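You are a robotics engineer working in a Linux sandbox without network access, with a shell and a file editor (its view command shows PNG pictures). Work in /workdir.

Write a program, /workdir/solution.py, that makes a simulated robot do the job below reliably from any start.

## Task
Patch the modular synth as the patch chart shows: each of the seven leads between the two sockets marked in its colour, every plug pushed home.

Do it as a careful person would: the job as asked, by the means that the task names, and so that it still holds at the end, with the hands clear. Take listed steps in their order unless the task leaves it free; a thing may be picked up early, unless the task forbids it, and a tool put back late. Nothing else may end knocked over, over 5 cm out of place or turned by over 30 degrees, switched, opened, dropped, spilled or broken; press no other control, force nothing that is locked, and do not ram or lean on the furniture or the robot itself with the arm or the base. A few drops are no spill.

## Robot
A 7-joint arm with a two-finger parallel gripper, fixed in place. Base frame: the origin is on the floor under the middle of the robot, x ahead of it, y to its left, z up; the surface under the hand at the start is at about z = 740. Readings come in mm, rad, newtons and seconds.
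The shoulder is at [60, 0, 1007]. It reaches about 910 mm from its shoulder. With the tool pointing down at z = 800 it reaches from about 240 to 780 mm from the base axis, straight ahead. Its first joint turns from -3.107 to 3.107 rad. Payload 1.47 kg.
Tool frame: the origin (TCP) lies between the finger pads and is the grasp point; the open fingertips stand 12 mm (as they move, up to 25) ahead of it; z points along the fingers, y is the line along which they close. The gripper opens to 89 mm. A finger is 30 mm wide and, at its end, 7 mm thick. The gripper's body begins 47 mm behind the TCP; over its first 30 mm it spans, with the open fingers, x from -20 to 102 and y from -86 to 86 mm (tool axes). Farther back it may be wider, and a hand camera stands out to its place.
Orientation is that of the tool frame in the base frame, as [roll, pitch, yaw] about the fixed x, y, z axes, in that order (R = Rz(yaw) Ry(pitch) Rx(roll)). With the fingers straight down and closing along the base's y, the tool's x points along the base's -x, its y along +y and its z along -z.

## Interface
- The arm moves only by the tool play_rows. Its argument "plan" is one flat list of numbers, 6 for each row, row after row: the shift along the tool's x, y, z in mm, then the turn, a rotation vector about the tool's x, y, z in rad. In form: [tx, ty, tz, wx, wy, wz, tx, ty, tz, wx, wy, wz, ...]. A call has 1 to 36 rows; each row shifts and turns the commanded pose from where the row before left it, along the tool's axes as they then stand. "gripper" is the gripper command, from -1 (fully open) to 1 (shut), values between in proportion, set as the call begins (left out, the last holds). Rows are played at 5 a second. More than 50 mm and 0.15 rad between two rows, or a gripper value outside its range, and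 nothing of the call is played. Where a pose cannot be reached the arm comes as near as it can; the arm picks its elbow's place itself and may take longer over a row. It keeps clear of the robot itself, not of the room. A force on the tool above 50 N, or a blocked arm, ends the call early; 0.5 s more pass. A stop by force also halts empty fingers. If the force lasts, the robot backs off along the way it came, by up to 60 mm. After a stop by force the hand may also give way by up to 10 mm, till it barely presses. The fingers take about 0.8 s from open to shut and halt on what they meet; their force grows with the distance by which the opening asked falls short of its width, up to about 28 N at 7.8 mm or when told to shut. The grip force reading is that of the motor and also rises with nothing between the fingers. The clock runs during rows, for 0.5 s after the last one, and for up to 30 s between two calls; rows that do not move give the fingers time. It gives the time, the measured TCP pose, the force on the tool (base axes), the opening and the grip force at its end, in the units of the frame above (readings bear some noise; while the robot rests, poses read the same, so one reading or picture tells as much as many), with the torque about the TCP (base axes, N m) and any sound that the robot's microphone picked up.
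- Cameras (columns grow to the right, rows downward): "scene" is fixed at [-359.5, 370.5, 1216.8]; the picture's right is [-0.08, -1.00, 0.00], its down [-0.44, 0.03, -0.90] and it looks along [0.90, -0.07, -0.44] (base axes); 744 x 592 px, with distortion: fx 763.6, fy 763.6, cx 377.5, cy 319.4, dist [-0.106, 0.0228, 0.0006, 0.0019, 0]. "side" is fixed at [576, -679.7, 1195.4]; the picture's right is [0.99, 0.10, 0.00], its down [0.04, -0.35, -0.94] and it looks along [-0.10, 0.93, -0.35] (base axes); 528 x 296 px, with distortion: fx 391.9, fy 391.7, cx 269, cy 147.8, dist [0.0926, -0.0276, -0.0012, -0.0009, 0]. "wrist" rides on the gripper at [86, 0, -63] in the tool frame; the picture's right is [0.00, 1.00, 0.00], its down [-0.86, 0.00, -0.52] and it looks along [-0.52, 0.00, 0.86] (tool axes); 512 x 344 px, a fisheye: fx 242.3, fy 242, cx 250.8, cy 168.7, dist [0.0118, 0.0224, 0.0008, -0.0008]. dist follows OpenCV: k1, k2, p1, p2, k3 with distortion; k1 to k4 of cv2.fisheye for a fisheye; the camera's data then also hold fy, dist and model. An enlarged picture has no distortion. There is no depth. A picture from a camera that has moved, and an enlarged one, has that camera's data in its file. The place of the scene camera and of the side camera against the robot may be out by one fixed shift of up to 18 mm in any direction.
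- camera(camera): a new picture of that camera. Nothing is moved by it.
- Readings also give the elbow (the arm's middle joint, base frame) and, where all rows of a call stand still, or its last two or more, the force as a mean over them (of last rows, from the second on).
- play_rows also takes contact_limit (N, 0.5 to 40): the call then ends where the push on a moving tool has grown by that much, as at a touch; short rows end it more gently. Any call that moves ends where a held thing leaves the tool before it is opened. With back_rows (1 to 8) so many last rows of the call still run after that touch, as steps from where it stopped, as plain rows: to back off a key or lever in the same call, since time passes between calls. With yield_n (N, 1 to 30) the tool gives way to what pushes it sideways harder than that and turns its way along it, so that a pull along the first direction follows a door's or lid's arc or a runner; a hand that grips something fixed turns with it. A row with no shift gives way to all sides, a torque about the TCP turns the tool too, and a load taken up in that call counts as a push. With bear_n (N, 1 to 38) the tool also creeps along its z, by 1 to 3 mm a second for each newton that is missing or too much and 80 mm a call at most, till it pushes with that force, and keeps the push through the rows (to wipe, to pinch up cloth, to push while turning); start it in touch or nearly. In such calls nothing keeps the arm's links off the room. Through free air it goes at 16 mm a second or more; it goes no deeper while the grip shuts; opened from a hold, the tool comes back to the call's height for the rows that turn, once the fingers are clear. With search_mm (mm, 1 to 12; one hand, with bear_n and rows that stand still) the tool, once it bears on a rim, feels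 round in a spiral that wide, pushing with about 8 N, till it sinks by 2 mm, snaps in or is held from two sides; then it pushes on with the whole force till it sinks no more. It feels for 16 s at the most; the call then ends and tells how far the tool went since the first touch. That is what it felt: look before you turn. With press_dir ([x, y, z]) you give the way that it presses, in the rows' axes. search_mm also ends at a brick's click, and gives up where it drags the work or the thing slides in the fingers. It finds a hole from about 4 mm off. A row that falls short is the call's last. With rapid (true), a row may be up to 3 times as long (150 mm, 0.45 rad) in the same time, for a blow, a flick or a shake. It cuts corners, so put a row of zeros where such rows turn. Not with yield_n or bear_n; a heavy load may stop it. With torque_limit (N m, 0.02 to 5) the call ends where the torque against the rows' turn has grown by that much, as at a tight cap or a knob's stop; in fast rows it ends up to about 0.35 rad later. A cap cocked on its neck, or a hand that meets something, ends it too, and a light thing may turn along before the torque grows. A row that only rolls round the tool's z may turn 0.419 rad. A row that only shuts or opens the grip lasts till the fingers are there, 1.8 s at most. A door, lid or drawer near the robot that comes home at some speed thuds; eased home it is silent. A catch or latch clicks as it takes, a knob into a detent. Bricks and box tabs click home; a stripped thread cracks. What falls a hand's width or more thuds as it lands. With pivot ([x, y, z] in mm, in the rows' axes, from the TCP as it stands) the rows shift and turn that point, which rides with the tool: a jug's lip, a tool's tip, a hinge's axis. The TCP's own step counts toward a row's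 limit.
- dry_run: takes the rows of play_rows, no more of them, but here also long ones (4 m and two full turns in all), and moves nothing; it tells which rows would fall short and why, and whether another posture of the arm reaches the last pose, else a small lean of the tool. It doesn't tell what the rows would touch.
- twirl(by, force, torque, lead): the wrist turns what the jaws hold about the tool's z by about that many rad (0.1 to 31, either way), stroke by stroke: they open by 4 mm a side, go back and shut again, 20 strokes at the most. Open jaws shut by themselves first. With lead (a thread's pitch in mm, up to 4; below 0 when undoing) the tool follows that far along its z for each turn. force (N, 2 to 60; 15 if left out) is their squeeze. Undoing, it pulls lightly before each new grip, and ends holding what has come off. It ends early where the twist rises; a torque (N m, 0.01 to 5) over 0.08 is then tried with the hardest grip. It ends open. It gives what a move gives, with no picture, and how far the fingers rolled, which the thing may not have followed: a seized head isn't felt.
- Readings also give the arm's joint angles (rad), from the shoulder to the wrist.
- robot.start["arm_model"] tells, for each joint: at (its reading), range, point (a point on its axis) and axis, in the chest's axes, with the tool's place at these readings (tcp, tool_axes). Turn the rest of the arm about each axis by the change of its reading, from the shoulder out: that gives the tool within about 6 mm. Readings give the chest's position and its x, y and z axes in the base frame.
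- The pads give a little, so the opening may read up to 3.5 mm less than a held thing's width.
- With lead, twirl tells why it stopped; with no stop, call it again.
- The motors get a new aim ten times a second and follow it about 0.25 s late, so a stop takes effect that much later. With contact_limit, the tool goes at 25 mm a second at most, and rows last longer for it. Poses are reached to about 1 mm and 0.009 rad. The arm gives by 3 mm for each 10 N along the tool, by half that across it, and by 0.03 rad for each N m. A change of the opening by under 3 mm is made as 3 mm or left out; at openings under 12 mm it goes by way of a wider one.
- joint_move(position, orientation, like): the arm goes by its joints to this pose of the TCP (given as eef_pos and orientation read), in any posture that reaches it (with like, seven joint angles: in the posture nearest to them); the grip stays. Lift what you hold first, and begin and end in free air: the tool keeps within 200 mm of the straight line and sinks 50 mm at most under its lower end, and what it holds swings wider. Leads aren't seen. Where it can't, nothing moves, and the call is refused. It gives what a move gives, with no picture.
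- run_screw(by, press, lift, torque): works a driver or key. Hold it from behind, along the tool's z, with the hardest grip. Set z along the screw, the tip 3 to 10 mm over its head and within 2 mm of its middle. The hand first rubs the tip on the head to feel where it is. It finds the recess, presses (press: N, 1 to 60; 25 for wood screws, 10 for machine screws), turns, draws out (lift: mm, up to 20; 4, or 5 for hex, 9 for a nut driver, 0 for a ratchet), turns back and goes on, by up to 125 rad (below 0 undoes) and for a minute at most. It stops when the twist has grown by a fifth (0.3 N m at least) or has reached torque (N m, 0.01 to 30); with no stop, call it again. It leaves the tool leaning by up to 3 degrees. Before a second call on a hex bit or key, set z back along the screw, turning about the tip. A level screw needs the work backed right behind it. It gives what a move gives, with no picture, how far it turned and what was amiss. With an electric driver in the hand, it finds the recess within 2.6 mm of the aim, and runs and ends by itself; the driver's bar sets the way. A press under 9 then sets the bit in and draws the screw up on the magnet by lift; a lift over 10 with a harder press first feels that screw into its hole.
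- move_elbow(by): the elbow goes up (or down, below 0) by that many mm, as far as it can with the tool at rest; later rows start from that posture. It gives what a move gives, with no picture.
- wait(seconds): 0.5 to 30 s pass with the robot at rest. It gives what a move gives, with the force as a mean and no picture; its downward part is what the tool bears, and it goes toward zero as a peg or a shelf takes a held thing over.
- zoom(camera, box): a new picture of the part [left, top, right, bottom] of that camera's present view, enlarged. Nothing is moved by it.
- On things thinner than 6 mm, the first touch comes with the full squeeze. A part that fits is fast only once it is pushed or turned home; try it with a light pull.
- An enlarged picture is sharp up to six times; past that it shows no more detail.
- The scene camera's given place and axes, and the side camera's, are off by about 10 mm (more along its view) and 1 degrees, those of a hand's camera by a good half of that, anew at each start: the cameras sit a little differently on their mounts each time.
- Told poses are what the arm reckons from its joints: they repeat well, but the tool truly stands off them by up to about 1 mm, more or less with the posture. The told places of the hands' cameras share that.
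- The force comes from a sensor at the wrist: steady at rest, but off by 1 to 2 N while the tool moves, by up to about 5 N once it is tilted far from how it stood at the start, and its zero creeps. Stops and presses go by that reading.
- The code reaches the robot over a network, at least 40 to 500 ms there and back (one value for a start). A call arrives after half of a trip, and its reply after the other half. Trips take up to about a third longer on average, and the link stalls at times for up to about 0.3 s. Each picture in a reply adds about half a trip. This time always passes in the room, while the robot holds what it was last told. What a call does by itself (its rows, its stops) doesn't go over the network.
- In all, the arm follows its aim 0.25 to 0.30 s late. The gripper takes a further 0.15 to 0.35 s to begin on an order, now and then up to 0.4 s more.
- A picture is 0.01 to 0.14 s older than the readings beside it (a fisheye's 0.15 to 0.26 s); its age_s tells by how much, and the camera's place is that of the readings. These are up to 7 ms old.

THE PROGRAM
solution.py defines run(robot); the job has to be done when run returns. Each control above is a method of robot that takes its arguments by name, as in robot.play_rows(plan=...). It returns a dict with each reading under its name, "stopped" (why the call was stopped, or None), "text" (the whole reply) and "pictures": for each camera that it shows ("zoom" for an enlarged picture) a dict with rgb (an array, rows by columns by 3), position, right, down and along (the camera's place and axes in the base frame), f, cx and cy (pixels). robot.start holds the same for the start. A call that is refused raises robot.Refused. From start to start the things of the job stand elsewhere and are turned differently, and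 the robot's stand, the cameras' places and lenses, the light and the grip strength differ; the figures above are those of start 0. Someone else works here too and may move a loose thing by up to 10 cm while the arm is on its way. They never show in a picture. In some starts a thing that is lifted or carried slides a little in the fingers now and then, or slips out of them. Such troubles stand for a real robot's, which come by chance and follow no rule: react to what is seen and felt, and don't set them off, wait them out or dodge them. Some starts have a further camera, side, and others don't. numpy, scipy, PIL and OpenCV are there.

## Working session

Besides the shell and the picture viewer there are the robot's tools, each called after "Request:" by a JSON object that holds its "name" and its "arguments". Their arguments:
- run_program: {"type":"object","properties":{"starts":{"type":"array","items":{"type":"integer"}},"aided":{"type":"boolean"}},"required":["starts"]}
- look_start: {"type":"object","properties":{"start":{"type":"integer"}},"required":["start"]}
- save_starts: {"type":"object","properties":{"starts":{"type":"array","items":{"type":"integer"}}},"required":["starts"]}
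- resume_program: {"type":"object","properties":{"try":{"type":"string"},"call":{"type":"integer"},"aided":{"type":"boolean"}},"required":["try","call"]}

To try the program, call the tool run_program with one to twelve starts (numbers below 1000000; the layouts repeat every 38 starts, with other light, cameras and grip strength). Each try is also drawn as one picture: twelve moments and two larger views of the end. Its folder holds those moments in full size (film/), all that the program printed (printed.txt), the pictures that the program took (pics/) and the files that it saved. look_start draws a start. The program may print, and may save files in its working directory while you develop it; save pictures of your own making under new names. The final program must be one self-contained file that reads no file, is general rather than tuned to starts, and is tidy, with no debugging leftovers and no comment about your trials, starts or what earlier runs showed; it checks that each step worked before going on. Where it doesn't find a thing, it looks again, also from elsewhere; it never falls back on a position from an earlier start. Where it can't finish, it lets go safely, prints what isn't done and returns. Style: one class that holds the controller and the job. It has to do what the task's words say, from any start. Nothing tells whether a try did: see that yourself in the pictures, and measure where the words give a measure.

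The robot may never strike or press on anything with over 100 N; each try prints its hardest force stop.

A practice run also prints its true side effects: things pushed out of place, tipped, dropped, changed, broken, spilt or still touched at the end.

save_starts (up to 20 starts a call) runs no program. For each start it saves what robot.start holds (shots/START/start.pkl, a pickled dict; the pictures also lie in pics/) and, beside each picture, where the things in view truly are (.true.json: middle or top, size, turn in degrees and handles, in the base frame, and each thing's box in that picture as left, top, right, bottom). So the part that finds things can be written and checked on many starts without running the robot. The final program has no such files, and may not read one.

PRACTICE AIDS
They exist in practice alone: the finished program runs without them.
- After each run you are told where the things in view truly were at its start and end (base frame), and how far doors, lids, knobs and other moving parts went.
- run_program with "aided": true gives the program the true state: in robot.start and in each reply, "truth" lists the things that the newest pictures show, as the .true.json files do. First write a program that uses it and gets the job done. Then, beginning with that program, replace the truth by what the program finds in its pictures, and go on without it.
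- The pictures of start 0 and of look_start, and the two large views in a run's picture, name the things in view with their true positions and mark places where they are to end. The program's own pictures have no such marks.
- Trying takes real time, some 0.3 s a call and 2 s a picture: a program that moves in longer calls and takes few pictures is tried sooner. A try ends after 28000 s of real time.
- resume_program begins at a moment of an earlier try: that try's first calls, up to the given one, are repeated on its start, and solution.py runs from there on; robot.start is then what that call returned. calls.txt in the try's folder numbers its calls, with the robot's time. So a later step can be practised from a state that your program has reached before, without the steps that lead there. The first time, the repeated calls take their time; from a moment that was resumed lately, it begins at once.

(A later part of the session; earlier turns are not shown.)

```bash
cd /workdir && cat src/40_room.py && cat dev/mk.py dev/rec.py dev/e6.py dev/e16.py dev/ck.py dev/heights.py; ls; ls runs 2>/dev/null | tail -20
```

```text
# ---------------------------------------------------------------- keeping clear of the room

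def box_points(low, high, step):
    """Points all over the faces of a box."""
    ticks = [np.linspace(a, b, int(np.ceil((b - a) / step)) + 1) for a, b in zip(low, high)]
    points = np.stack(np.meshgrid(*ticks), -1).reshape(-1, 3)
    return points[((points == low) | (points == high)).any(1)]


def box_distance(points, low, high):
    out = np.maximum(np.subtract(low, points), np.subtract(points, high))
    return np.linalg.norm(np.maximum(out, 0), axis=-1) + np.minimum(out.max(-1), 0)


def from_case(synth, points):
    """How far points are from the synth's case, seen from above."""
    return box_distance(synth.into(points)[..., :2], (-CASE_U, CASE_V[0]), (CASE_U, CASE_V[1]))


def hand_outline(opening):
    """Points on the hand, in the tool frame, and the room that each should have."""
    half = opening / 2
    fingers = np.vstack([box_points((-15, half, -10), (15, half + 8, CORNER[2]), 10),
                         box_points((-11, half, -25), (11, half + 16, 12), 16)])
    body = np.vstack([box_points(low, high, 22) for low, high in (
        ((-14, -max(54, half + 42), -75), (14, max(54, half + 42), -30)),
        ((-22, -53, -70), (22, 53, -42)), ((-32, -53, -110), (32, 53, -70)),
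        ((-39, -50, -180), (39, 50, -110)), ((-58, -22, -122), (-30, 22, -72)),
        ((40, -8, -122), (72, 8, -90)))])
    camera = CAMERA + box_points((-14, -14, -27), (14, 14, 0), 14) @ turn([0, CAMERA_TILT, 0]).T
    return (np.vstack([fingers, fingers * [1, -1, 1], body, camera]),
            np.repeat([0.0, 3.0, 7.0], [2 * len(fingers), len(body), len(camera)]))


def link_spheres(joint_points, tool_places):
    """Centres of spheres of LINK_RADIUS that cover forearm and wrist."""
    elbow, wrist, flange = joint_points[:, 3], joint_points[:, 5], joint_points[:, 6]
    back = unit(flange - tool_places)
    return np.stack([elbow + (wrist - elbow) * share for share in (0.3, 0.55, 0.8, 1.0)]
                    + [flange + back * 50, flange + back * 95], 1)


@dataclass
class Room:
    """What stands in the way: table, synth, chart, standing plugs and the unknown to the sides."""
    synth: Frame
    chart: Frame
    column: np.ndarray
    plugs: tuple = ()
    edge: Frame = None

    def distance(self, points, near=None):
        """How far points are from all but the table; around `near` nothing unknown stands."""
        local = self.synth.into(points)
        gap = np.minimum(box_distance(local, (-CASE_U, CASE_V[0], -99), (CASE_U, CASE_V[1], 0)),
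                         box_distance(local, (-170, KNOB_V - 12, 0), (170, KNOB_V + 12, 20)))
        gap = np.minimum(gap, box_distance(self.chart.into(points), *CHART_BOX) - 6)
        gap = np.minimum(gap, np.maximum(np.linalg.norm(points[..., :2] - self.column[:2], axis=-1) - 55,
                                         points[..., 2] - self.column[2] - 55))
        for socket in self.plugs:
            off = local - socket_place(socket)
            radial = np.linalg.norm(off[..., :2], axis=-1) - BARREL_RADIUS
            gap = np.minimum(gap, np.maximum(radial, off[..., 2] - PLUG_BACK - 4))
        aside = np.maximum(WORK_U - np.abs(local[..., 0]), points[..., 2] - TABLE - UNKNOWN_HEIGHT)
        if near is not None:
            aside = np.maximum(aside, 115 - np.linalg.norm((points - near)[..., :2], axis=-1))
        return np.minimum(np.minimum(gap, aside), WORK_V - local[..., 1])

    def clearance(self, poses, opening, spheres=None, near=None):
        """The room to spare at each pose, for the hand and, if given, for the links' spheres."""
        outline, room = hand_outline(opening)
        points = np.array([pose.out(outline) for pose in poses])
        gap = (np.minimum(self.distance(points, near), points[..., 2] - TABLE + 4) - room).min(1)
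        if spheres is not None:
            links = np.minimum(self.distance(spheres, near), spheres[..., 2] - TABLE)
            gap = np.minimum(gap, links.min(1) - LINK_RADIUS)
        return gap

    def from_loops(self, poses):
        """How far the hand is, at each pose, from where the cords of the standing plugs may loop."""
        outline = hand_outline(GAP)[0][::3]
        local = self.synth.into([pose.out(outline) for pose in poses])
        gap = np.full(len(poses), 200.0)
        for socket in self.plugs:
            radial = np.linalg.norm((local - socket_place(socket))[..., :2], axis=-1)
            gap = np.minimum(gap, np.maximum(radial - LOOP_RADIUS, local[..., 2] - LOOP_HEIGHT).min(1))
        return gap

    def on_table(self, points):
        """How far places are within the free part of the table."""
        level = points * [1, 1, 0] + UP * (TABLE + 45)
        return np.minimum(self.distance(level), self.edge.into(level)[..., 1])

    def hides(self, eye, point):
        line = point + np.linspace(0.06, 1, 40)[:, None] * (eye - point)
        return self.distance(line, point).min() < 0


def glide(start, goal, count=None):
    """Poses straight from start to goal, so many or a row apart."""
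    twist = turn_between(start.R, goal.R)
    count = count or int(max(np.linalg.norm(goal.p - start.p) / 45, np.linalg.norm(twist) / 0.135)) + 1
    return [Frame(start.p + (goal.p - start.p) * share, turn(twist * share) @ start.R)
            for share in np.arange(1, count + 1) / count]


def rows_along(start, poses):
    rows = []
    for pose in poses:
        rows.append(np.r_[start.into(pose.p), turn_between(start.R, pose.R) @ start.R])
        start = pose
    return rows


class Litter:
    """A map of where each lead was last seen to lie on the table."""
    CELL, LOW, HIGH = 4.0, np.array([-200.0, -800.0]), np.array([900.0, 800.0])

    def __init__(self):
        columns, rows = ((self.HIGH - self.LOW) / self.CELL).astype(int)
        self.maps = {colour: np.zeros((rows, columns), bool) for colour in COLOURS}

    def note(self, view, grey, synth):
        """Bring the map up to date wherever a view shows the table."""
        grid = plane_grid(upright(0, 0, TABLE + 3, 0), *(np.arange(low, high, self.CELL)
                                                         for low, high in zip(self.LOW, self.HIGH)))
        rgb, valid = view.sample(grid)
        valid &= rgb.sum(-1) > 0.25 * grey.sum()
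        for height in np.linspace(0, PANEL_HEIGHT, 5):
            valid &= from_case(synth, grid + (view.frame.p - grid) * height / (view.frame.p[2] - TABLE)) > 1
        for colour, like in view.likes.items():
            self.maps[colour][valid] = view.sample(grid, cv2.dilate(like, np.ones((3, 3))))[0][valid] > 0.6

    def places(self, colour):
        """Where a lead lies; wide patches of its colour are something else."""
        wide = ndimage.binary_dilation(ndimage.binary_opening(self.maps[colour], np.ones((7, 7))), iterations=4)
        cells = self.LOW + self.CELL * np.argwhere(self.maps[colour] & ~wide)[:, ::-1]
        return np.column_stack([cells, np.full(len(cells), TABLE)])

    def bend(self, colour, plug):
        """1 if, looking the way its pin points, most of a plug's lead lies to its left, else -1."""
        offsets = self.places(colour) - plug.middle
        near = offsets[np.linalg.norm(offsets, axis=1) < 180]
        return 1 if (near @ np.cross(UP, plug.a)).sum() > 0 else -1

    def at(self, points, but):
        """Whether any lead but one lies at these points."""
        others = np.any([seen for colour, seen in self.maps.items() if colour != but], 0)
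        cells = np.round((points[..., :2] - self.LOW) / self.CELL).astype(int)
        return others[np.clip(cells[..., 1], 0, len(others) - 1), np.clip(cells[..., 0], 0, others.shape[1] - 1)]
import sys,glob
src=''.join(open(f).read() for f in sorted(glob.glob('/workdir/src/*.py')))
for n in sys.argv[1:]: src+='\n\n'+open(f'/workdir/dev/{n}.py').read()
compile(src,'solution.py','exec'); open('/workdir/solution.py','w').write(src); print(len(src.splitlines()),'lines')
import pickle, time, sys, os, traceback
np.set_printoptions(precision=2, suppress=True, linewidth=200)
LOG=open('log.txt','a',buffering=1)
def log(*a): print(*a,file=LOG)
class Rec:
    """dev proxy: logs calls"""
    def __init__(s, robot, n=0):
        s._r=robot; s.start=robot.start; s.Refused=robot.Refused; s.n=n; s.t0=time.time(); s.truth=robot.start.get('truth'); s.t=robot.start.get('t',0); s.maxf=0
    def __getattr__(s, name):
        f=getattr(s._r,name)
        def call(**k):
            s.n+=1
            try: r=f(**k)
            except s.Refused as e: log(f'   [{s.n}] {name} REFUSED',str(e)[:160],np.round(k.get('like',0),1)); s.n-=1; raise
            if r.get('truth') is not None and r.get('pictures'): s.truth=r['truth']
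            o={a:(np.round(b,2).tolist() if isinstance(b,(list,float)) else b) for a,b in k.items() if a not in('plan','like','orientation','position','press_dir')}
            if 'eef_pos' in r:
                s.t=r['t']
                log(f"   [{s.n} t={r['t']}] {name} {len(k.get('plan',[]))//6} {o or ''} p={r['eef_pos']} F={r['wrist_force']} w={r['gripper_width']} q={np.round(r['joint angles'],1).tolist()}", r.get('heard',''), (r['stopped'] or '')[:70], r.get('fell short',''))
            else:
                log(f"   [{s.n}] {name} {o}")
                if name=='zoom' and k['camera']=='wrist' and J[0] is not None and DISC:
                    j=J[0]; v=View.of(r['pictures']['zoom']); R=v.frame.R@j.eye.R.T; p=v.frame.p-R@j.eye.p
                    log('   disc base',p-j.tool.p,'cam',v.frame.p-j.tool.out(j.eye.p),'rot(mrad)',1000*turn_between(j.tool.R,R),'z',j.tool.R[:,2],'x',j.tool.R[:,0])
            return r
        return call
def fmt(x):
    if isinstance(x,Plug): return f'Plug({x.p},{x.a})'
    if isinstance(x,Grip): return f'Grip({np.degrees(x.angle):.0f},{x.side},{x.along:.0f},{np.degrees(x.roll):.0f})'
    if isinstance(x,View): return 'V'
    if isinstance(x,Frame): return f'F({x.p})'
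    if isinstance(x,(list,tuple)): return '['+','.join(fmt(y) for y in x[:4])+']'
    if isinstance(x,dict): return str(list(x))
    if isinstance(x,np.ndarray) and x.ndim>1: return f'{x[0].round(1)}..{x[-1].round(1)}' if x.shape[1]==7 else 'M'
    if isinstance(x,(float,np.floating)): return f'{x:.2f}'
    return str(x)
J=[None]; DISC=False
def checkpoint(tag):
    j=J[0]; d={k:v for k,v in j.__dict__.items() if k not in('robot','reply','random')}
    d['sightings']=[(replace(v,rgb=v.rgb[:,:,:0],likes=None),f) for v,f in d['sightings']]
    d['litter']={c:np.packbits(m) for c,m in j.litter.maps.items()}
    def plain(x):
        if hasattr(x,'__dataclass_fields__'): return ('@',type(x).__name__,{k:plain(v) for k,v in x.__dict__.items()})
        if isinstance(x,dict): return {k:plain(v) for k,v in x.items()}
        if isinstance(x,(list,tuple)): return type(x)(plain(y) for y in x)
        return x
    os.makedirs('ck',exist_ok=True); pickle.dump(plain(d),open(f'ck_{j.robot.n}.pkl','wb')); log(f'CK {j.robot.n} {tag}')
def restore(robot,tr,n):
    def back(x):
        if isinstance(x,tuple) and len(x)==3 and isinstance(x[0],str) and x[0]=='@': return globals()[x[1]](**{k:back(v) for k,v in x[2].items()})
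        if isinstance(x,dict): return {k:back(v) for k,v in x.items()}
        if isinstance(x,(list,tuple)): return type(x)(back(y) for y in x)
        return x
    j=Patcher.__new__(Patcher); j.__dict__=back(pickle.load(open(f'/workdir/runs/{tr}/ck_{n}.pkl','rb')))
    L=Litter()
    for c,m in j.litter.items(): L.maps[c]=np.unpackbits(m)[:L.maps[c].size].reshape(L.maps[c].shape).astype(bool)
    j.litter=L; j.robot=Rec(robot,n); j.reply=robot.start
    j.__dict__.setdefault('bias',np.zeros(3)); j.random=np.random.default_rng(1); j.__dict__.setdefault('doubt',0.0); j.__dict__.setdefault('turns',{c:list(TURNS) for c in COLOURS})
    J[0]=j; return j
SNAP=set()
def snap(tag,cams=('scene',)):
    j=J[0]
    for cam in cams:
        try:
            v=View.of(J[1]['pictures'][cam]); c=v.project(j.room.synth.out([0,-50,40])); s=v.focal[0]*270/np.linalg.norm(j.room.synth.p-v.frame.p)
            H,W=v.rgb.shape[:2]
            r=j.robot.zoom(camera=cam,box=[int(max(0,c[0]-s)),int(max(0,c[1]-.8*s)),int(min(W,c[0]+s)),int(min(H,c[1]+.8*s))])
            cv2.imwrite(f'd_{j.robot.n:04d}_{tag}.jpg',r['pictures']['zoom']['rgb'][...,::-1])
        except Exception as e: log('snap failed',e)
def trace(owner,names):
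    for name in names:
        def wrap(f,name=name):
            def g(*a,**k):
                args=a[1:] if owner is Patcher else a
                if owner is Patcher: log(f'> {name}',*map(fmt,args))
                try: r=f(*a,**k)
                except Failed as e:
                    log(f'! {name} Failed: {e}')
                    if name in('grasp','set_in','push_home','bring'): scene(name)
                    raise
                j=J[0]
                if r is not None or name in('check_held',): log(f'< {name}',fmt(r),*(['held',fmt(j.held)] if name in('check_held',) else []))
                if name in SNAP: snap(name)
                return r
            return g
        if owner is Patcher: setattr(Patcher,name,wrap(getattr(Patcher,name)))
        else: globals()[name]=wrap(globals()[name])
trace(Patcher,'find_synth read_patch calibrate survey locate plugs_near seen_anew grasp release hoist lay_down close_on handy_spots first_passable lay_out tug let_go draw_near take check_held bring find_socket withdraw set_in push_home plug_in entry sight_synth check_synth plan_lead take_by_neck draw_out'.split())
trace(None,['fit_plug','fit_rims'])
def near(tag,point,r=70):
    j=J[0]; v=View.of(J[1]['pictures']['scene']); c=v.project(point); s=max(45,v.focal[0]*r/np.linalg.norm(point-v.frame.p))
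    H,W=v.rgb.shape[:2]
    a=j.robot.zoom(camera='scene',box=[int(max(0,c[0]-s)),int(max(0,c[1]-.8*s)),int(min(W,c[0]+s)),int(min(H,c[1]+.8*s))])['pictures']['zoom']['rgb']
    cv2.imwrite(f'n_{j.robot.n:04d}_{tag}.jpg',a[...,::-1])
def scene(tag):
    j=J[0]; p=j.tool.out(CORNER); near('f_'+tag,p,90)
    v=j.picture(p,45); cv2.imwrite(f'n_{j.robot.n:04d}_w_{tag}.jpg',v.rgb[...,::-1])
def here(robot,tr,ck,n,start):
    j=restore(robot,tr,ck); j.robot.n=n; J.append(pickle.load(open(f'/workdir/shots/{start}/start.pkl','rb')))
    j.note(j.robot.wait(seconds=0.5)); return j
_pl=Patcher.patch_lead
def pl(j,colour,n):
    if colour not in j.undone(): return
    _pl(j,colour,n); print(colour,[int(s in j.seated) for s in j.patch[colour]],round(j.robot.t),end='; '); checkpoint(colour)
    if j.robot.t>2600: raise Failed('too long')
Patcher.patch_lead=pl
_pr=Patcher.prepare
def pr(j): _pr(j); checkpoint('prepared')
Patcher.prepare=pr
trace(Patcher,['return_to','is_home','inspect','cord_across','turn_plug','swing_range','standing_proud'])
trace(None,['standing_height'])
def run(robot):
    j=Patcher(Rec(robot)); J[0]=j; J.append(robot.start)
    SNAP.update('tug let_go draw_out turn_plug'.split())
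    try: j.work()
    except Exception as e: print(repr(e)); log(traceback.format_exc())
def run(robot):
    j=here(robot,'045_start48',464,464,10)
    def green():
        r=j.robot.camera(camera='wrist')
        return [(t['centre'],t.get('yaw')) for t in r['truth'] if t['name'].startswith('green')]
    try:
        log('green',green()); snap('start')
        socket=(0,4); place,camera=j.return_to(socket)
        ahead=bearing_of(j.room.synth.R[:,1])
        for stroke,(h,a,b) in enumerate([(0,-0.5,0.5),(-10,-0.5,0.5),(-10,-0.5,0.5),(-10,-0.5,0.5),(-10,-0.5,0.5),(-10,-0.5,0.5)]):
            j.play([np.zeros(6)]*3,opening=GAP)
            now=stance(j.tool.R)[2]; now=ahead+wrapped(now-ahead)
            j.follow([pushing(place+UP*h,c) for c in np.linspace(now,ahead+a,12)[1:]])
            j.nudge(pushing(place+UP*h,ahead+a),0.8)
            j.play([np.zeros(6)]*2,opening=0)
            log('torque0',j.reply['ft_torque'])
            for part in np.array_split(np.linspace(ahead+a,ahead+b,11)[1:],2):
                j.follow([pushing(place+UP*h,c) for c in part],1)
                log('torque',j.reply['ft_torque'],'stance',stance(j.tool.R)[2]-ahead)
            j.play([np.zeros(6)]*3,opening=GAP)
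            log('green',stroke,green()); snap(f's{stroke}')
        j.withdraw(); j.check_synth(); snap('end'); log('green',green())
    except Exception as e: print(repr(e)); log(traceback.format_exc())
import sys,json,re,numpy as np,cv2,glob,pickle,types,os
sys.path.insert(0,'/workdir/dev')
S=types.ModuleType('S'); sys.modules['S']=S
exec(''.join(open(f).read() for f in sorted(glob.glob('/workdir/src/*.py'))),S.__dict__)
np.set_printoptions(precision=2,suppress=True,linewidth=200)
def job(tr,n):
    def back(x):
        if isinstance(x,tuple) and len(x)==3 and isinstance(x[0],str) and x[0]=='@': return getattr(S,x[1])(**{k:back(v) for k,v in x[2].items()})
        if isinstance(x,dict): return {k:back(v) for k,v in x.items()}
        if isinstance(x,(list,tuple)): return type(x)(back(y) for y in x)
        return x
    j=S.Patcher.__new__(S.Patcher); j.__dict__=back(pickle.load(open(f'/workdir/runs/{tr}/ck_{n}.pkl','rb')))
    L=S.Litter()
    for c,m in j.litter.items(): L.maps[c]=np.unpackbits(m)[:L.maps[c].size].reshape(L.maps[c].shape).astype(bool)
    j.litter=L; return j
def view(j,run,n):
    d=json.load(open(f'/workdir/runs/{run}/pics/{n:03d}_zoom.json')); d['rgb']=cv2.imread(f'/workdir/runs/{run}/pics/{n:03d}_zoom.png')[...,::-1].copy()
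    v=S.mounted(S.View.of(d),j.mount); v.likes=S.likenesses(v,j.grey); return v
import sys, glob, json, os, importlib.util
import numpy as np, cv2
from multiprocessing import Pool
spec=importlib.util.spec_from_file_location('F','/workdir/dev/final_047.py'); F=importlib.util.module_from_spec(spec); sys.modules['F']=F; spec.loader.exec_module(F)
from F import *
PATCH={'red':[(1,1),(1,2)],'purple':[(1,0),(1,5)],'yellow':[(0,1),(1,4)],'green':[(0,4),(1,7)],'blue':[(0,2),(0,5)],'orange':[(0,6),(0,7)],'white':[(0,8),(0,9)]}
def load(f):
    d=json.load(open(f[:-4]+'.json')); d['rgb']=cv2.imread(f)[...,::-1].copy(); return View.of(d)
def files(run): return sorted(glob.glob(f'/workdir/runs/{run}/pics/*_zoom.png'),key=lambda f:int(os.path.basename(f).split('_')[0]))
def calibrate(run):
    fs=files(run); v=load(fs[0])
    j=Patcher.__new__(Patcher); j.mount=np.zeros(6); j.sightings=[]
    for guess in synth_candidates([v],2):
        j.room=Room(guess,None,None)
        if j.sight_synth(v,60): break
    grey=light_grey(v,j.room.synth)
    for f in fs[2:7]: j.sight_synth(mounted(load(f),j.mount),30 if len(j.sightings)<3 else 8)
    return j.room.synth,j.mount,grey
def heights(f,synth,mount,grey,colours):
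    v=mounted(load(f),mount); v.likes=likenesses(v,grey)
    bare=set(SOCKETS)-{s for p in PATCH.values() for s in p}
    found=find_sockets(v,synth,5,bare)
    if len(found)>=2:
        places=np.array([socket_place(s) for s in found])
        synth,mis=laid_over(places,v.at_height(list(found.values()),synth.p[2]),synth)
    out={}
    for c in colours:
        for s in PATCH[c]:
            place=synth.out(socket_place(s))
            if not v.holds(v.project(place+np.outer([0,40],UP)),6).all(): continue
            prior=lambda p:np.r_[(p.p-place)[:2]/0.15,(p.a+UP)/0.004]
            fits=[fit_plug([v],c,Plug(place+h*UP,-UP),prior) for h in (0,3,6)]
            p,share=max(fits,key=lambda t:t[1])
            out[c,s]=(p.p[2]-place[2],share,np.degrees(np.arccos(unit(v.frame.p-place)[2])))
    return out
def show(o): return '  '.join(f'{c[:3]}{"fb"[s[0]]}{s[1]}:{h:+.1f}({q:.2f},{a:.0f})' for (c,s),(h,q,a) in o.items())
def last(run):
    cal=calibrate(run); fs=files(run)
    return run+'\n   '+show(heights(fs[-1],*cal,list(PATCH)))
if __name__=='__main__':
    cal=calibrate('047_start35'); print(cal[0].p,cal[1])
    for n in (989,994,998,1001,1004,1007,1010,1013,1016,1183):
        print(n,show(heights(f'/workdir/runs/047_start35/pics/{n}_zoom.png',*cal,['blue','green','orange'])))
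    for f in files('048_start35'): print('replay',f[-14:],show(heights(f,*cal,['blue'])))
    with Pool(4) as P: print('\n'.join(P.map(last,[f'047_start{s}' for s in range(28,38)])))
dev
pics
runs
shots
solution.py
src
start0
045_start47
045_start48
045_start50
045_start52
045_start59
046_start60
047_start28
047_start29
047_start30
047_start31
047_start32
047_start33
047_start34
047_start35
047_start36
047_start37
048_start35
049_start48
050_start31
050_start35
```

```bash
cd /workdir && cat src/10_geom.py src/62_find.py; ls shots | wc -l; ls shots/10 shots/10/pics; cat shots/10/pics/*scene*.true.json | head -c 1500
```

```text
# ---------------------------------------------------------------- geometry

def unit(v):
    v = np.asarray(v, float)
    return v / np.maximum(np.linalg.norm(v, axis=-1, keepdims=True), 1e-12)


def turn(vector):
    """Rotation matrix of a rotation vector."""
    return cv2.Rodrigues(np.asarray(vector, float))[0]


def turn_between(a, b):
    """Rotation vector, in base axes, that takes orientation a to b."""
    return Rotation.from_matrix(b @ a.T).as_rotvec()


def axes(z, x):
    """Orientation with this z axis and its x axis nearest to x."""
    z = unit(z)
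    x = unit(x - z * np.dot(x, z))
    return np.column_stack([x, np.cross(z, x), z])


def heading(angle):
    return np.array([np.cos(angle), np.sin(angle), 0.0])


def bearing_of(direction):
    return np.arctan2(direction[1], direction[0])


def wrapped(angle):
    return (angle + np.pi) % (2 * np.pi) - np.pi


def softened(errors):
    """Errors, in spreads, with the large ones made to count less."""
    return errors / (1 + (errors / 2) ** 2) ** 0.35


def stance(R):
    """An orientation of the hand as its swing from pointing down (x, y) and its camera's heading."""
    side = np.cross(-UP, R[:, 2])
    swing = unit(side) * np.arctan2(np.linalg.norm(side), -R[2, 2])
    return np.array([swing[0], swing[1], bearing_of(turn(-swing) @ R[:, 0])])


def from_stance(values):
    return turn([values[0], values[1], 0.0]) @ axes(-UP, heading(values[2]))


def leaning(camera, lean):
    """Orientation with the camera at this heading and the fingers leaning that far toward it."""
    ahead = heading(camera)
    return axes(ahead * np.sin(lean) - UP * np.cos(lean), ahead)


@dataclass
class Frame:
    """A place and orientation in the base frame."""
    p: np.ndarray
    R: np.ndarray

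    def out(self, local):
        return self.p + np.asarray(local, float) @ self.R.T

    def into(self, points):
        return (np.asarray(points, float) - self.p) @ self.R

    def shifted(self, by):
        return Frame(self.p + by, self.R)


def alike(a, b):
    """1 for equal poses, falling toward 0 as they differ."""
    return np.exp(-(np.linalg.norm(a.p - b.p) / 40) ** 2 - (np.linalg.norm(turn_between(a.R, b.R)) / 1.5) ** 2)


def stacked(frames):
    return np.array([frame.p for frame in frames]), np.array([frame.R for frame in frames])


def upright(x, y, z, yaw):
    return Frame(np.array([x, y, z], float), axes(UP, heading(yaw)))


def socket_place(socket):
    row, column = socket
    return np.array([(column - 4.5) * PITCH, ROW_V[row], 0.0])


@dataclass
class View:
    """A picture with its camera (axes: right, down, along) and its likeness to each lead's colour."""
    rgb: np.ndarray
    frame: Frame
    focal: np.ndarray
    centre: np.ndarray
    dist: np.ndarray = None
    fisheye: bool = False
    likes: dict = None

    @classmethod
    def of(cls, picture):
        R = axes(picture["along"], np.asarray(picture["right"], float))
        return cls(np.asarray(picture["rgb"]), Frame(np.array(picture["position"], float), R),
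                   np.array([picture["f"], picture.get("fy", picture["f"])]),
                   np.array([picture["cx"], picture["cy"]]), picture.get("dist"),
                   picture.get("model") == "fisheye")

    def project(self, points):
        """Pixels of points; those behind the camera land far outside the picture."""
        q = self.frame.into(points)
        ahead = q[..., 2:] > 1.0
        xy = q[..., :2] / np.where(ahead, q[..., 2:], 1.0)
        if self.dist is not None:
            k = self.dist
            r = np.maximum(np.linalg.norm(xy, axis=-1, keepdims=True), 1e-9)
            if self.fisheye:
                t = np.arctan(r)
                xy = xy * t * (1 + k[0] * t ** 2 + k[1] * t ** 4 + k[2] * t ** 6 + k[3] * t ** 8) / r
            else:
                xy = xy * (1 + k[0] * r ** 2 + k[1] * r ** 4)
                ahead = ahead & (r < 1.2)
        return np.where(ahead, xy * self.focal + self.centre, -1e4)

    def rays(self, pixels):
        """Directions of the pixels of an enlarged picture."""
        xy = (np.asarray(pixels, float) - self.centre) / self.focal
        return unit(np.concatenate([xy, np.ones_like(xy[..., :1])], -1)) @ self.frame.R.T

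    def at_height(self, pixels, height):
        """The points at this height that these pixels show."""
        rays = self.rays(pixels)
        return self.frame.p + rays * (height - self.frame.p[2]) / rays[..., 2:]

    def holds(self, pixels, margin=0):
        height, width = self.rgb.shape[:2]
        return ((pixels >= margin) & (pixels <= np.array([width, height]) - 1 - margin)).all(-1)

    def sample(self, points, image=None):
        """The picture's (or this image's) values at a 2-D array of points, and which are in view."""
        pixels = self.project(points).astype(np.float32)
        image = self.rgb.astype(np.float32) if image is None else image
        values = cv2.remap(image, pixels[..., 0], pixels[..., 1], cv2.INTER_LINEAR,
                           borderMode=cv2.BORDER_REPLICATE)
        return values, self.holds(pixels)


def plane_grid(frame, us, vs):
    u, v = np.meshgrid(us, vs)
    return frame.out(np.stack([u, v, np.zeros_like(u)], -1))

    # ------------------------------------------------------------ finding loose plugs

    def anchor(self, colour):
        """The back of the lead's plug that is in a socket already, or None."""
        for socket in self.patch[colour]:
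            if socket in self.room.plugs:
                return self.room.synth.out(socket_place(socket) + UP * PLUG_BACK)
        return None

    def is_free(self, colour):
        return self.anchor(colour) is None

    def trapped(self, colour, plug):
        """1 or -1 if the cord near a free lead's plug seems to run under the case's right or left corner, else 0."""
        synth, places = self.room.synth, self.litter.places(colour)
        gaps = from_case(synth, places)
        close = (gaps > 0) & (gaps < 10 + 6 * min(self.doubt, 1)) & (np.linalg.norm(places - plug.middle, axis=1) < 190)
        u, v, _ = synth.into(places[close]).T
        sides = np.sign(u[(np.abs(u) > CASE_U - 70) & (v < 30)])
        return int(np.sign(sides.sum())) if self.is_free(colour) and len(sides) >= 2 and self.draws <= self.doubt else 0

    def likely_place(self, colour):
        """Where a plug that was not found is likeliest to be."""
        if self.is_free(colour):
            places = self.litter.places(colour)
            return np.median(places, 0) if len(places) else self.room.synth.p
        return self.anchor(colour) - 100 * self.room.synth.R[:, 1] - 60 * UP

    def is_loose(self, colour, plug):
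        """Whether a loose plug of this lead could be there."""
        u, v, _ = self.room.synth.into(plug.middle)
        anchor = self.anchor(colour)
        if anchor is not None and not 14 < np.linalg.norm((plug.middle - anchor)[:2]) < 380:
            return False
        return abs(u) < 480 and abs(v) < 330 and self.room.distance(plug.middle[None], plug.middle)[0] > -2

    def survey(self, places=((-290, -10), (0, -150), (290, -10)), distance=400):
        """Look over the table and note where each lead's plugs seem to be."""
        seen = {colour: [] for colour in COLOURS}
        for u, v in places:
            try:
                view = self.look_at(self.room.synth.out([u, v, -PANEL_HEIGHT]), distance, 0.72 * distance, opening=GAP)
            except Failed:
                continue
            for colour in COLOURS:
                for level in (TABLE, TABLE + PANEL_HEIGHT):
                    for score, plug in guess_plugs([view], colour, [level + BARREL_RADIUS], [0.0], 6):
                        hidden = self.room.hides(view.frame.p, plug.middle)
                        on_top = self.room.distance(plug.middle[None] - UP * 20, plug.middle)[0] < 10
                        if score > 0.4 and self.is_loose(colour, plug) and not hidden and (level == TABLE or on_top):
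                            seen[colour].append((score - 0.2 * (level > TABLE), plug.middle))
        for colour, spots in seen.items():
            self.hints[colour] = []
            for _, place in sorted(spots, key=lambda spot: -spot[0]):
                if all(np.linalg.norm(place - other) > 70 for other in self.hints[colour]):
                    self.hints[colour].append(place)

    def plugs_near(self, colour, target):
        """The lead's loose plugs around a place, each with the two views that show it."""
        views = [self.look_at(target, 290, 150, opening=GAP)]
        for _ in range(2):
            views.append(self.look_at(target, 270, 140, views, GAP))
            found = []
            for pair in ([views[-1], earlier] for earlier in views[:-1]):
                for score, plug in guess_plugs(pair, colour, TABLE + np.arange(5.5, 90, 7),
                                               np.radians([-75, -50, -25, 0, 25]), 6):
                    if score > 0.45 and self.is_loose(colour, plug):
                        plug, share = fit_plug(pair, colour, plug)
                        if plug.bottom < TABLE + 3:
                            plug, share = fit_plug(pair, colour, plug, resting(plug), (2.0, 1.5, 0.9))
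                        if share > 0.6 and score + share > 1.35 and self.is_loose(colour, plug):
                            found.append((plug, pair))
            if found:
                return found
        return []

    def locate(self, colour):
        """Look for the lead's loose plugs where they were last, then all over the table."""
        for places in (None, ((0, -120), (-290, -10), (290, -10)), ((-170, 30), (170, 30), (-250, -170), (250, -170))):
            if places:
                self.survey(places)
            for target in self.hints[colour][:3]:
                try:
                    found = self.plugs_near(colour, target)
                except Failed:
                    continue
                if found:
                    self.hints[colour] = [found[0][0].middle]
                    return found
        return []
28
shots/10:
pics
start.pkl

shots/10/pics:
000_scene.json
000_scene.png
000_scene.true.json
000_side.json
000_side.png
000_side.true.json
000_wrist.json
000_wrist.png
000_wrist.true.json
{"time_s": 0.0, "things": [{"name": "red patch lead", "centre": [210.0, 701.0, 744.0], "corners": [[212.0, 629.0, 745.0], [242.0, 633.0, 745.0], [210.0, 760.0, 743.0], [181.0, 750.0, 742.0]], "top_z": 746.0, "box": [254, 281, 283, 310]}, {"name": "red patch plug", "centre": [220.0, 606.0, 745.0], "size": [10.0, 10.0, 50.0], "yaw": -160.0, "tilt": 90, "foot_top_z": [740.0, 750.0], "box": [257, 309, 265, 324]}, {"name": "red patch plug", "centre": [246.0, 609.0, 745.0], "size": [10.0, 10.0, 50.0], "yaw": -168.0, "tilt": 90, "foot_top_z": [740.0, 750.0], "box": [274, 309, 281, 324]}, {"name": "yellow patch lead", "centre": [505.0, 98.0, 742.0], "corners": [[516.0, 37.0, 742.0], [545.0, 50.0, 742.0], [490.0, 173.0, 745.0], [451.0, 153.0, 745.0]], "top_z":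 745.0, "box": [376, 493, 470, 592]}, {"name": "yellow patch plug", "centre": [440.0, 174.0, 745.0], "size": [10.0, 10.0, 50.0], "yaw": -150.0, "tilt": 90, "foot_top_z": [740.0, 750.0], "box": [359, 477, 380, 507]}, {"name": "yellow patch plug", "centre": [479.0, 194.0, 745.0], "size": [10.0, 10.0, 50.0], "yaw": -149.0, "tilt": 90, "foot_top_z": [740.0, 750.0], "box": [396, 468, 418, 497]}, {"name": "purple patch lead", "centre": [732.0, 222.0, 742.0], "corners": [[660.0, 247.0, 745.0], [769.0, 172.0, 742.0], [790.0, 197.0, 742.0], [685.0, 282.0, 745.0]], "top_z": 745.0, "box": [564, 443, 692, 512]}, {"name": "purple patch plug", "centre": [640.0, 261.0, 745.0], "size": [10.0, 10.0, 50.0], "yaw": -123.0, "tilt": 90, "foot_top_z":
```

```bash
cd /workdir && cat src/45_grips.py src/64_take.py
```

```text
# ---------------------------------------------------------------- grips

def lowest_corner(pose):
    """The height of the lowest corner of the fingertips, opened for a plug."""
    return pose.out([[x, y * (GAP / 2 + 7), CORNER[2]] for x in (-15, 15) for y in (-1, 1)])[:, 2].min()


@dataclass(frozen=True)
class Grip:
    """How the hand holds a barrel: at an angle to it, the camera on the pin's side (1) or the cord's."""
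    angle: float
    side: int
    along: float
    roll: float = 0.0

    @property
    def for_plugging(self):
        return replace(self, roll=0.0) in PLUGGING

    @property
    def steep(self):
        """The like grip with the hand more nearly upright, to lay the plug down with."""
        return replace(self, angle=np.clip(self.angle, *np.radians([60, 120])), roll=0.0)

    def down(self, plug):
        return turn(plug.a * self.roll) @ unit(plug.a * plug.a[2] - UP)

    def on(self, plug):
        """The hand's pose: the fingertips' lowest corner so far along the plug, past its axis or on the table."""
        eased = Plug(plug.p, unit(plug.a * [1, 1, 0.5])) if plug.on_table else plug
        down, c, s = self.down(eased), np.cos(self.angle), np.sin(self.angle)
        R = axes(eased.a * c + down * s, self.side * (eased.a * s - down * c))
        corner = CORNER * [self.side * (1 if c >= 0 else -1), 1, 1]
        pose = Frame(plug.behind(self.along) + GRIP_DEPTH * down - R @ corner, R)
        if plug.on_table:
            return pose.shifted(UP * (TABLE + BARREL_RADIUS - GRIP_DEPTH - lowest_corner(pose)))
        return pose

    def before(self, plug):
        """The pose from which the hand takes a last look and closes in."""
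        pose = self.on(plug)
        return pose.shifted(-45 * pose.R[:, 2] - 10 * self.down(plug))


def centred(angle):
    """How far along a plug the fingertips' lowest corner is when the pads are centred on its barrel."""
    slope = np.tan(angle)
    return BARREL_LENGTH / 2 + np.clip(GRIP_DEPTH * (slope - 1 / slope) / 2, -15, 15)


PLUGGING = [Grip(np.radians(angle), -1, 28.0) for angle in (75, 79, 68)]


AS_TAKEN = Plug(np.array([-13.5, 0.0, 28.5]), np.array([-np.sin(PLUGGING[0].angle), 0.0, np.cos(PLUGGING[0].angle)]))


def presenting(held, tip, camera):
    """The hand's pose, at this heading, in which a held plug stands upright with its tip at a place."""
    R = leaning(camera, min(np.arccos(held.a[2]), FLATTEST))
    R = turn(heading(camera) * (np.cross(R @ held.a, -UP) @ heading(camera))) @ R
    return Frame(tip - R @ held.tip, R)


def carrying(held, middle, camera):
    """The hand's pose, at this heading, in which a held plug lies level about a place."""
    R = leaning(camera, np.arccos(held.a[2]) - np.pi / 2)
    return Frame(middle - R @ held.middle, R)


def pushing(shoulder, camera):
    """The hand's pose with the fingers' lower edges just behind the barrel of a standing plug."""
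    R = leaning(camera, PLUGGING[0].angle)
    return Frame(shoulder + UP * (BARREL_LENGTH + 4) - R @ LEDGE, R)


def grips_on(plug):
    """Grips for plugging, and others by which a plug can only be moved about, each with what speaks against it."""
    rolls = np.radians([0, -8, 8] if plug.on_table else [0, -15, 15, -35, 35, -60, 60, -90, 90])
    grips = list(zip((0.0, 0.3, 0.5), PLUGGING)) + [
        (3 + 0.8 * np.cos(angle) ** 2 + 0.04 * shift, Grip(angle, side, centred(angle) + shift))
        for angle, shift, side in product(np.radians([45, 60, 75, 89, 105, 120, 135]), (0, 7), (1, -1))]
    return [(cost + abs(roll) * (5 if plug.on_table else 0.4), replace(grip, roll=roll))
            for (cost, grip), roll in product(grips, rolls)]


def underfoot(views, pose):
    """How much of any lead lies where the fingers of this pose come down."""
    x, y = np.meshgrid(np.linspace(-15, 15, 11), [-19, -15, -11.5, -8.5, 8.5, 11.5, 15, 19])
    ends = pose.out(np.stack([x, y, np.full_like(x, CORNER[2])], -1)).reshape(-1, 3)
    lowest = ends[:, 2].min()
    backs = ends[ends[:, 2] < lowest + 1] - np.array([3, 6, 9, 12])[:, None, None] * pose.R[:, 2]
    points = np.vstack([ends, *backs])
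    points = points[points[:, 2] < lowest + 6] * [1, 1, 0] + UP * (lowest + 3)
    seen = [np.max([view.sample(points[None], like)[0] for like in view.likes.values()], 0) for view in views]
    return np.sqrt(6 * np.min(seen, 0).mean())


def lead_order(patch):
    """The leads in an order that fills a back socket, where possible, before the one in front of it."""
    order, left = [], dict(patch)
    while left:
        waiting = {socket for pair in left.values() for socket in pair}
        order.append(min(left, key=lambda name: (
            sum((1, column) in waiting - set(left[name]) for row, column in left[name] if row == 0),
            -sum(row for row, _ in left[name]), max(column for _, column in left[name]))))
        del left[order[-1]]
    return order

    # ------------------------------------------------------------ taking a plug

    def awkwardness(self, poses, opening, near=None):
        """The strain of the easiest posture at each pose; infinite where there is no room."""
        cost = np.full(len(poses), np.inf)
        free = np.flatnonzero(self.room.clearance(poses, opening, near=near) > 1) if poses else []
        if len(free):
            postures, strain = self.chain.postures([poses[k] for k in free])
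            cost[free] = np.where(self.spare(postures, opening, near) > 1, strain, np.inf)
        return cost

    def best_grips(self, colour, found):
        """The plugs found, with the grips on them that have room and are unlike those that missed, best first."""
        options = []
        for plug, views in found:
            grips, later = grips_on(plug), 0.0
            if self.trapped(colour, plug):
                grips = [(cost - 1 + 2 * np.cos(grip.angle) ** 2, grip)
                         for cost, grip in grips if not grip.for_plugging]
                later = min(2.0, from_case(self.room.synth, plug.middle) / 40)
            elif self.is_free(colour):
                later = min(3.5, self.firsts[self.litter.bend(colour, plug)][0] - min(self.firsts.values())[0])
            poses = [grip.on(plug) for _, grip in grips]
            strains = np.maximum(self.awkwardness(poses, GAP, plug.behind(60)),
                                 self.awkwardness([grip.before(plug) for _, grip in grips], GAP, plug.behind(60)))
            for (cost, grip), pose, strain in zip(grips, poses, strains):
                if strain < 3:
                    cost += strain + later + 3 * underfoot(views, pose) + 0.3 * (not plug.on_table)
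                    cost += sum(2.2 * alike(pose, missed) for missed in self.missed)
                    options.append((cost + min(self.doubt, 1) * self.random.random(), plug, grip))
        return [option[1:] for option in sorted(options, key=lambda option: option[0]) if option[0] < 7]

    def close_on(self, colour, plug, pose, grip):
        """Close the fingers on a plug; one that is off the table and caught by its neck can at least be laid down."""
        self.play([np.zeros(6)] * 2, opening=0)
        if not (8.5 if plug.on_table else 5) < self.opening < 12:
            raise Failed(f"the fingers did not close on the {colour} plug's barrel")
        self.grip = grip if self.opening > 8.5 else replace(grip, along=grip.along + 5)
        plug = plug.into(pose)
        self.held = Plug(plug.p * [1, 0, 1], unit(plug.a * [1, 0, 1]))

    def draw_near(self, options):
        """Go to before the first of some plugs and grips that there is a way to, and return these."""
        for plug, grip in options[:8]:
            with suppress(NoWay):
                self.travel(grip.before(plug), GAP, near=plug.behind(60))
                return plug, grip
        raise NoWay("there is no way to the plug")

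    def seen_anew(self, colour, plug, spread):
        """A plug that the hand is near to, as it is seen now, or None; it may have moved by about a spread."""
        view = self.picture(plug.middle, 42)
        prior = near_to(plug, view.frame.p, spread, 0.04 * spread)
        seen, share = fit_plug([view], colour, plug, prior, (5.0, 2.5, 1.2))
        if share < 0.45 or np.linalg.norm(seen.middle - plug.middle) > 7 * spread:
            return None
        return seen if seen.on_table == plug.on_table else Plug(seen.p * [1, 1, 0] + plug.p * UP, plug.a)

    def grasp(self, colour, plug, grip):
        """Close in on a plug, following it if it gives way; feel for what it lies on, and close the fingers on it."""
        self.play([np.zeros(6)])
        seen = self.seen_anew(colour, plug, 1.0)
        if not seen and not self.doubt:
            raise Failed(f"the {colour} plug is not seen where it was")
        for _ in range(3):
            plug = seen or plug
            pose, down = grip.on(plug), -UP if plug.on_table else grip.down(plug)
            if self.room.clearance([pose], GAP, near=plug.behind(60))[0] < -2:
                raise Failed(f"there is no room at the {colour} plug")
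            self.nudge(pose.shifted(-16 * down), 1.5)
            self.shift(pose.p - 6 * down - self.tool.p, still=1)
            seen = self.seen_anew(colour, plug, 2.0)
            if not seen or np.linalg.norm(seen.behind(20) - plug.behind(20)) < 4.5:
                break
        touched = self.feel(down, 9 if plug.on_table else 6, step=1.2)
        if (pose.p - self.tool.p) @ down > 3.2:
            raise Failed(f"the fingers met something beside the {colour} plug")
        if touched:
            self.shift(-0.7 * down)
        self.close_on(colour, plug, pose, grip)

    def release(self):
        """Open the fingers and draw them back."""
        self.play([np.zeros(6)] * 3, opening=GAP)
        self.held = None
        self.follow(glide(self.tool, self.tool.shifted(UP * 16))
                    + glide(self.tool.shifted(UP * 16), self.tool.shifted(UP * 40 - 30 * self.tool.R[:, 2])))

    def holding_at(self, place, R):
        return Frame(place - R @ self.held.middle, R)

    def lift(self):
        self.drag([self.tool.shifted(UP * 30 - 25 * self.tool.R[:, 2])], 10)

    def hoist(self):
        """Lift the whole lead by the held plug, and take it around the synth to its front."""
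        synth, edge, R = self.room.synth, self.room.edge, leaning(stance(self.tool.R)[2], 0)
        above = self.tool.out(self.held.middle) * [1, 1, 0]
        above = above + edge.R[:, 1] * max(0, 90 - edge.into(above)[1])
        above = above * np.clip(np.linalg.norm(above), 290, 620) / np.linalg.norm(above) + UP * (TABLE + HANGING)
        self.travel(self.holding_at(above, R), near=self.here)
        u, v, w = synth.into(above)
        if v > -90 and abs(u) > 150:
            with suppress(NoWay):
                self.travel(self.holding_at(synth.out([np.sign(u) * max(abs(u), 250), -130, w]), R))

    def lay_out(self, landing, goal, R):
        """Let the other plug of a free lead come down at a landing, and draw the held one on toward a goal."""
        self.hoist()
        for share, height, pause in DESCENT:
            place = (landing + share * (goal - landing)) * [1, 1, 0] + UP * (TABLE + height)
            with suppress(NoWay):
                self.travel(self.holding_at(place, R), tethered=share > 0)
            if pause:
                self.note(self.robot.wait(seconds=pause))

    def draw_out(self, colour, side):
        """Draw the held plug slantwise away from a corner of the case, till its cord is out from under it."""
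        synth, plug = self.room.synth, self.held.out_of(self.tool)
        corner, way = synth.out([side * CASE_U, CASE_V[0], -PANEL_HEIGHT]), synth.R @ [0.6 * side, -0.8, 0]
        slack = max(75, np.linalg.norm(plug.middle - corner) - 40)
        routes = []
        for share in (1, 0.7, 0.4, 0):
            R = turn(UP * share * wrapped(bearing_of(way) - bearing_of(plug.a))) @ self.tool.R
            routes.append([self.tool.shifted(UP * 12 - 15 * synth.R[:, 1])]
                          + [self.holding_at(corner + length * way + UP * height, R)
                             for length, height in ((slack, 40), (slack + 120, 60))])
        self.draws += 1
        self.litter.maps[colour][:] = False
        self.drag(routes[self.first_passable(routes) or 0], 16)

    def handy_spots(self, colour):
        """Ways for the held plug to lie, not far off, in which it can be taken for plugging; best first."""
        synth, anchor, now = self.room.synth, self.anchor(colour), self.held.out_of(self.tool)
        u, v, angle = (ticks.ravel() for ticks in np.meshgrid(
            np.arange(-340, 341, 20), np.arange(-240, 81, 20), np.radians(np.arange(0, 360, 20))))
        p, a = synth.out(np.column_stack([u, v, 0 * u + BARREL_RADIUS - PANEL_HEIGHT])), way_of(angle, 0 * u)

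        def around(alongs, acrosses):
            along, across = (ticks.reshape(-1, 1, 1) for ticks in np.meshgrid(alongs, acrosses))
            return p - along * a + across * np.cross(UP, a)

        radii = np.hypot(p[:, 0], p[:, 1])
        costs = (12 * self.litter.at(around(np.arange(-10, 45, 6), np.arange(-21, 22, 6)), colour).mean(0)
                 + np.maximum(0, 45 - self.room.on_table(around([-10, 40], [0])).min(0)) / 8
                 + np.abs(radii - np.clip(radii, 330, 640)) / 30
                 + np.linalg.norm((p - now.p)[:, :2], axis=1) / 200 + self.doubt * self.random.random(len(p)))
        if anchor is None:
            costs += 1 - a @ now.a + np.maximum(0, 10 - self.room.on_table(around([90, 150], [-40, 40])).min(0)) / 15
        else:
            cord = p - PLUG_BACK * a - anchor
            length = np.linalg.norm(cord, axis=1)
            costs += np.abs(length - TETHER + 20) / 40 + 9 * (length > TETHER) + 1 - (unit(cord) * a).sum(1)
        best = np.concatenate([np.argsort(costs + 99 * (angle != each))[:16] for each in np.unique(angle)])
        spots = [Plug(p[k], a[k]) for k in best]
        laying, taking = (self.awkwardness([grip.on(spot) for spot in spots], GAP + 12)
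                          for grip in (self.grip.steep, PLUGGING[0]))
        costs = costs[best] + laying + np.minimum(6, taking)
        if not np.isfinite(costs).any():
            raise NoWay(f"there is no room to lay the {colour} plug down")
        return [spots[k] for k in np.argsort(costs) if np.isfinite(costs[k])]

    def lay_down(self, colour):
        """Set the held plug down on a handy spot; in a firm grip it goes there by feel, if it can."""
        height = 45 if self.is_free(colour) else 90
        self.drag([self.tool.shifted(UP * max(0, TABLE + height + 35 - self.tool.p[2]))], 10)
        spots = self.handy_spots(colour)
        poses = [self.grip.steep.on(spot) for spot in spots]
        poses = [pose.shifted(UP * max(0, TABLE - self.held.out_of(pose).bottom)) for pose in poses]
        routes = [[pose.shifted(UP * height), pose.shifted(UP * 25)] for pose in poses]
        choice = None if self.grip.for_plugging else self.first_passable(routes)
        if choice is None:
            choice = 0
            for pose in routes[0]:
                self.travel(pose, near=self.here, tethered=True)
        else:
            self.drag(routes[choice], 10)
        self.hints[colour] = [spots[choice].middle]
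        self.drag([poses[choice].shifted(UP * 6)], 10)
        self.feel(-UP, 9, step=1.5)

    def tug(self, colour, target):
        """Take a lead by its cord, near a plug that the fingers cannot get at, and draw it out before the synth."""
        synth, anchor, views = self.room.synth, self.anchor(colour), []
        for _ in range(3):
            views.append(self.look_at(target, 300, 170, views, GAP))
        options = []
        for point, way in zip(*cord_points(views, colour)):
            tips = point * [1, 1, 0] + UP * max(point[2] - 8, TABLE + 1)
            for camera, roll in product(bearing_of(way) + np.array([0, np.pi]), (0, -0.25, 0.25)):
                R = turn(heading(camera) * roll) @ leaning(camera, 0)
                pose = Frame(tips - R[:, 2] * CORNER[2], R)
                cost = np.linalg.norm(point - target) / 60 + 2 * abs(roll) + self.doubt * self.random.random()
                if anchor is None or np.linalg.norm(point - anchor) > 70:
                    options.append((cost, point, pose.shifted(UP * max(0, TABLE + 1 - lowest_corner(pose)))))
        costs = [cost for cost, _, _ in options] + self.awkwardness([pose for _, _, pose in options], GAP + 8, target)
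        if not np.isfinite(costs).any():
            raise Failed(f"the {colour} lead cannot be reached")
        _, point, pose = options[costs.argmin()]
        self.travel(pose.shifted(-70 * pose.R[:, 2]), GAP, near=point)
        self.nudge(pose.shifted(-12 * pose.R[:, 2]), 2.0)
        self.feel(pose.R[:, 2], 13, step=1.5)
        self.play([np.zeros(6)] * 2, opening=0)
        local = synth.into(point)
        if anchor is None:
            goal = [np.clip(local[0], -200, 200), -170]
            self.travel(self.tool.shifted(UP * 240), near=point)
            self.travel(self.tool.shifted(synth.out([*goal, 0]) - synth.out([*local[:2], 0])), tethered=True)
        else:
            root = synth.into(anchor)[:2]
            span = np.clip(np.linalg.norm(local[:2] - root), 150, 200)
            goal = root + span * unit(unit(local[:2] - root) + [0, -2.0])
            self.shift(UP * max(15, 45 - local[2]), contact_limit=4)
            self.shift(synth.out([*goal, 0]) - synth.out([*local[:2], 0]), contact_limit=4)
        if synth.into(self.tool.p)[1] < CASE_V[0] - 55:
            self.shift(UP * (TABLE + 18 - lowest_corner(self.tool)), contact_limit=4)
        self.hints[colour] = [self.tool.p * [1, 1, 0] + UP * TABLE]
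        self.release()

    def take(self, colour):
        """Get a plug of this lead into the grip for plugging."""
        for _ in range(4):
            found = self.locate(colour)
            options = self.best_grips(colour, found)
            if not options:
                self.tug(colour, found[0][0].back if found else self.likely_place(colour))
                continue
            plug, grip = self.draw_near(options)
            self.missed.append(grip.on(plug))
            self.grasp(colour, plug, grip)
            self.missed.pop()
            if self.grip.for_plugging:
                return
            side = self.trapped(colour, plug)
            if side:
                self.draw_out(colour, side)
            else:
                self.lift()
            self.lay_down(colour)
            self.release()
            if side:
                self.check_synth()
        raise Failed(f"the {colour} plug could not be taken")

    def check_held(self, spreads):
        """See how the held plug sits in the fingers now; returns whether it was seen."""
        guess = self.held.out_of(self.tool)
        plug, plain = fit_rims(self.picture(guess.behind(8), 22), guess, spreads)
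        if plain > 0.5:
            self.held = plug.into(self.tool)
        return plain > 0.5
```

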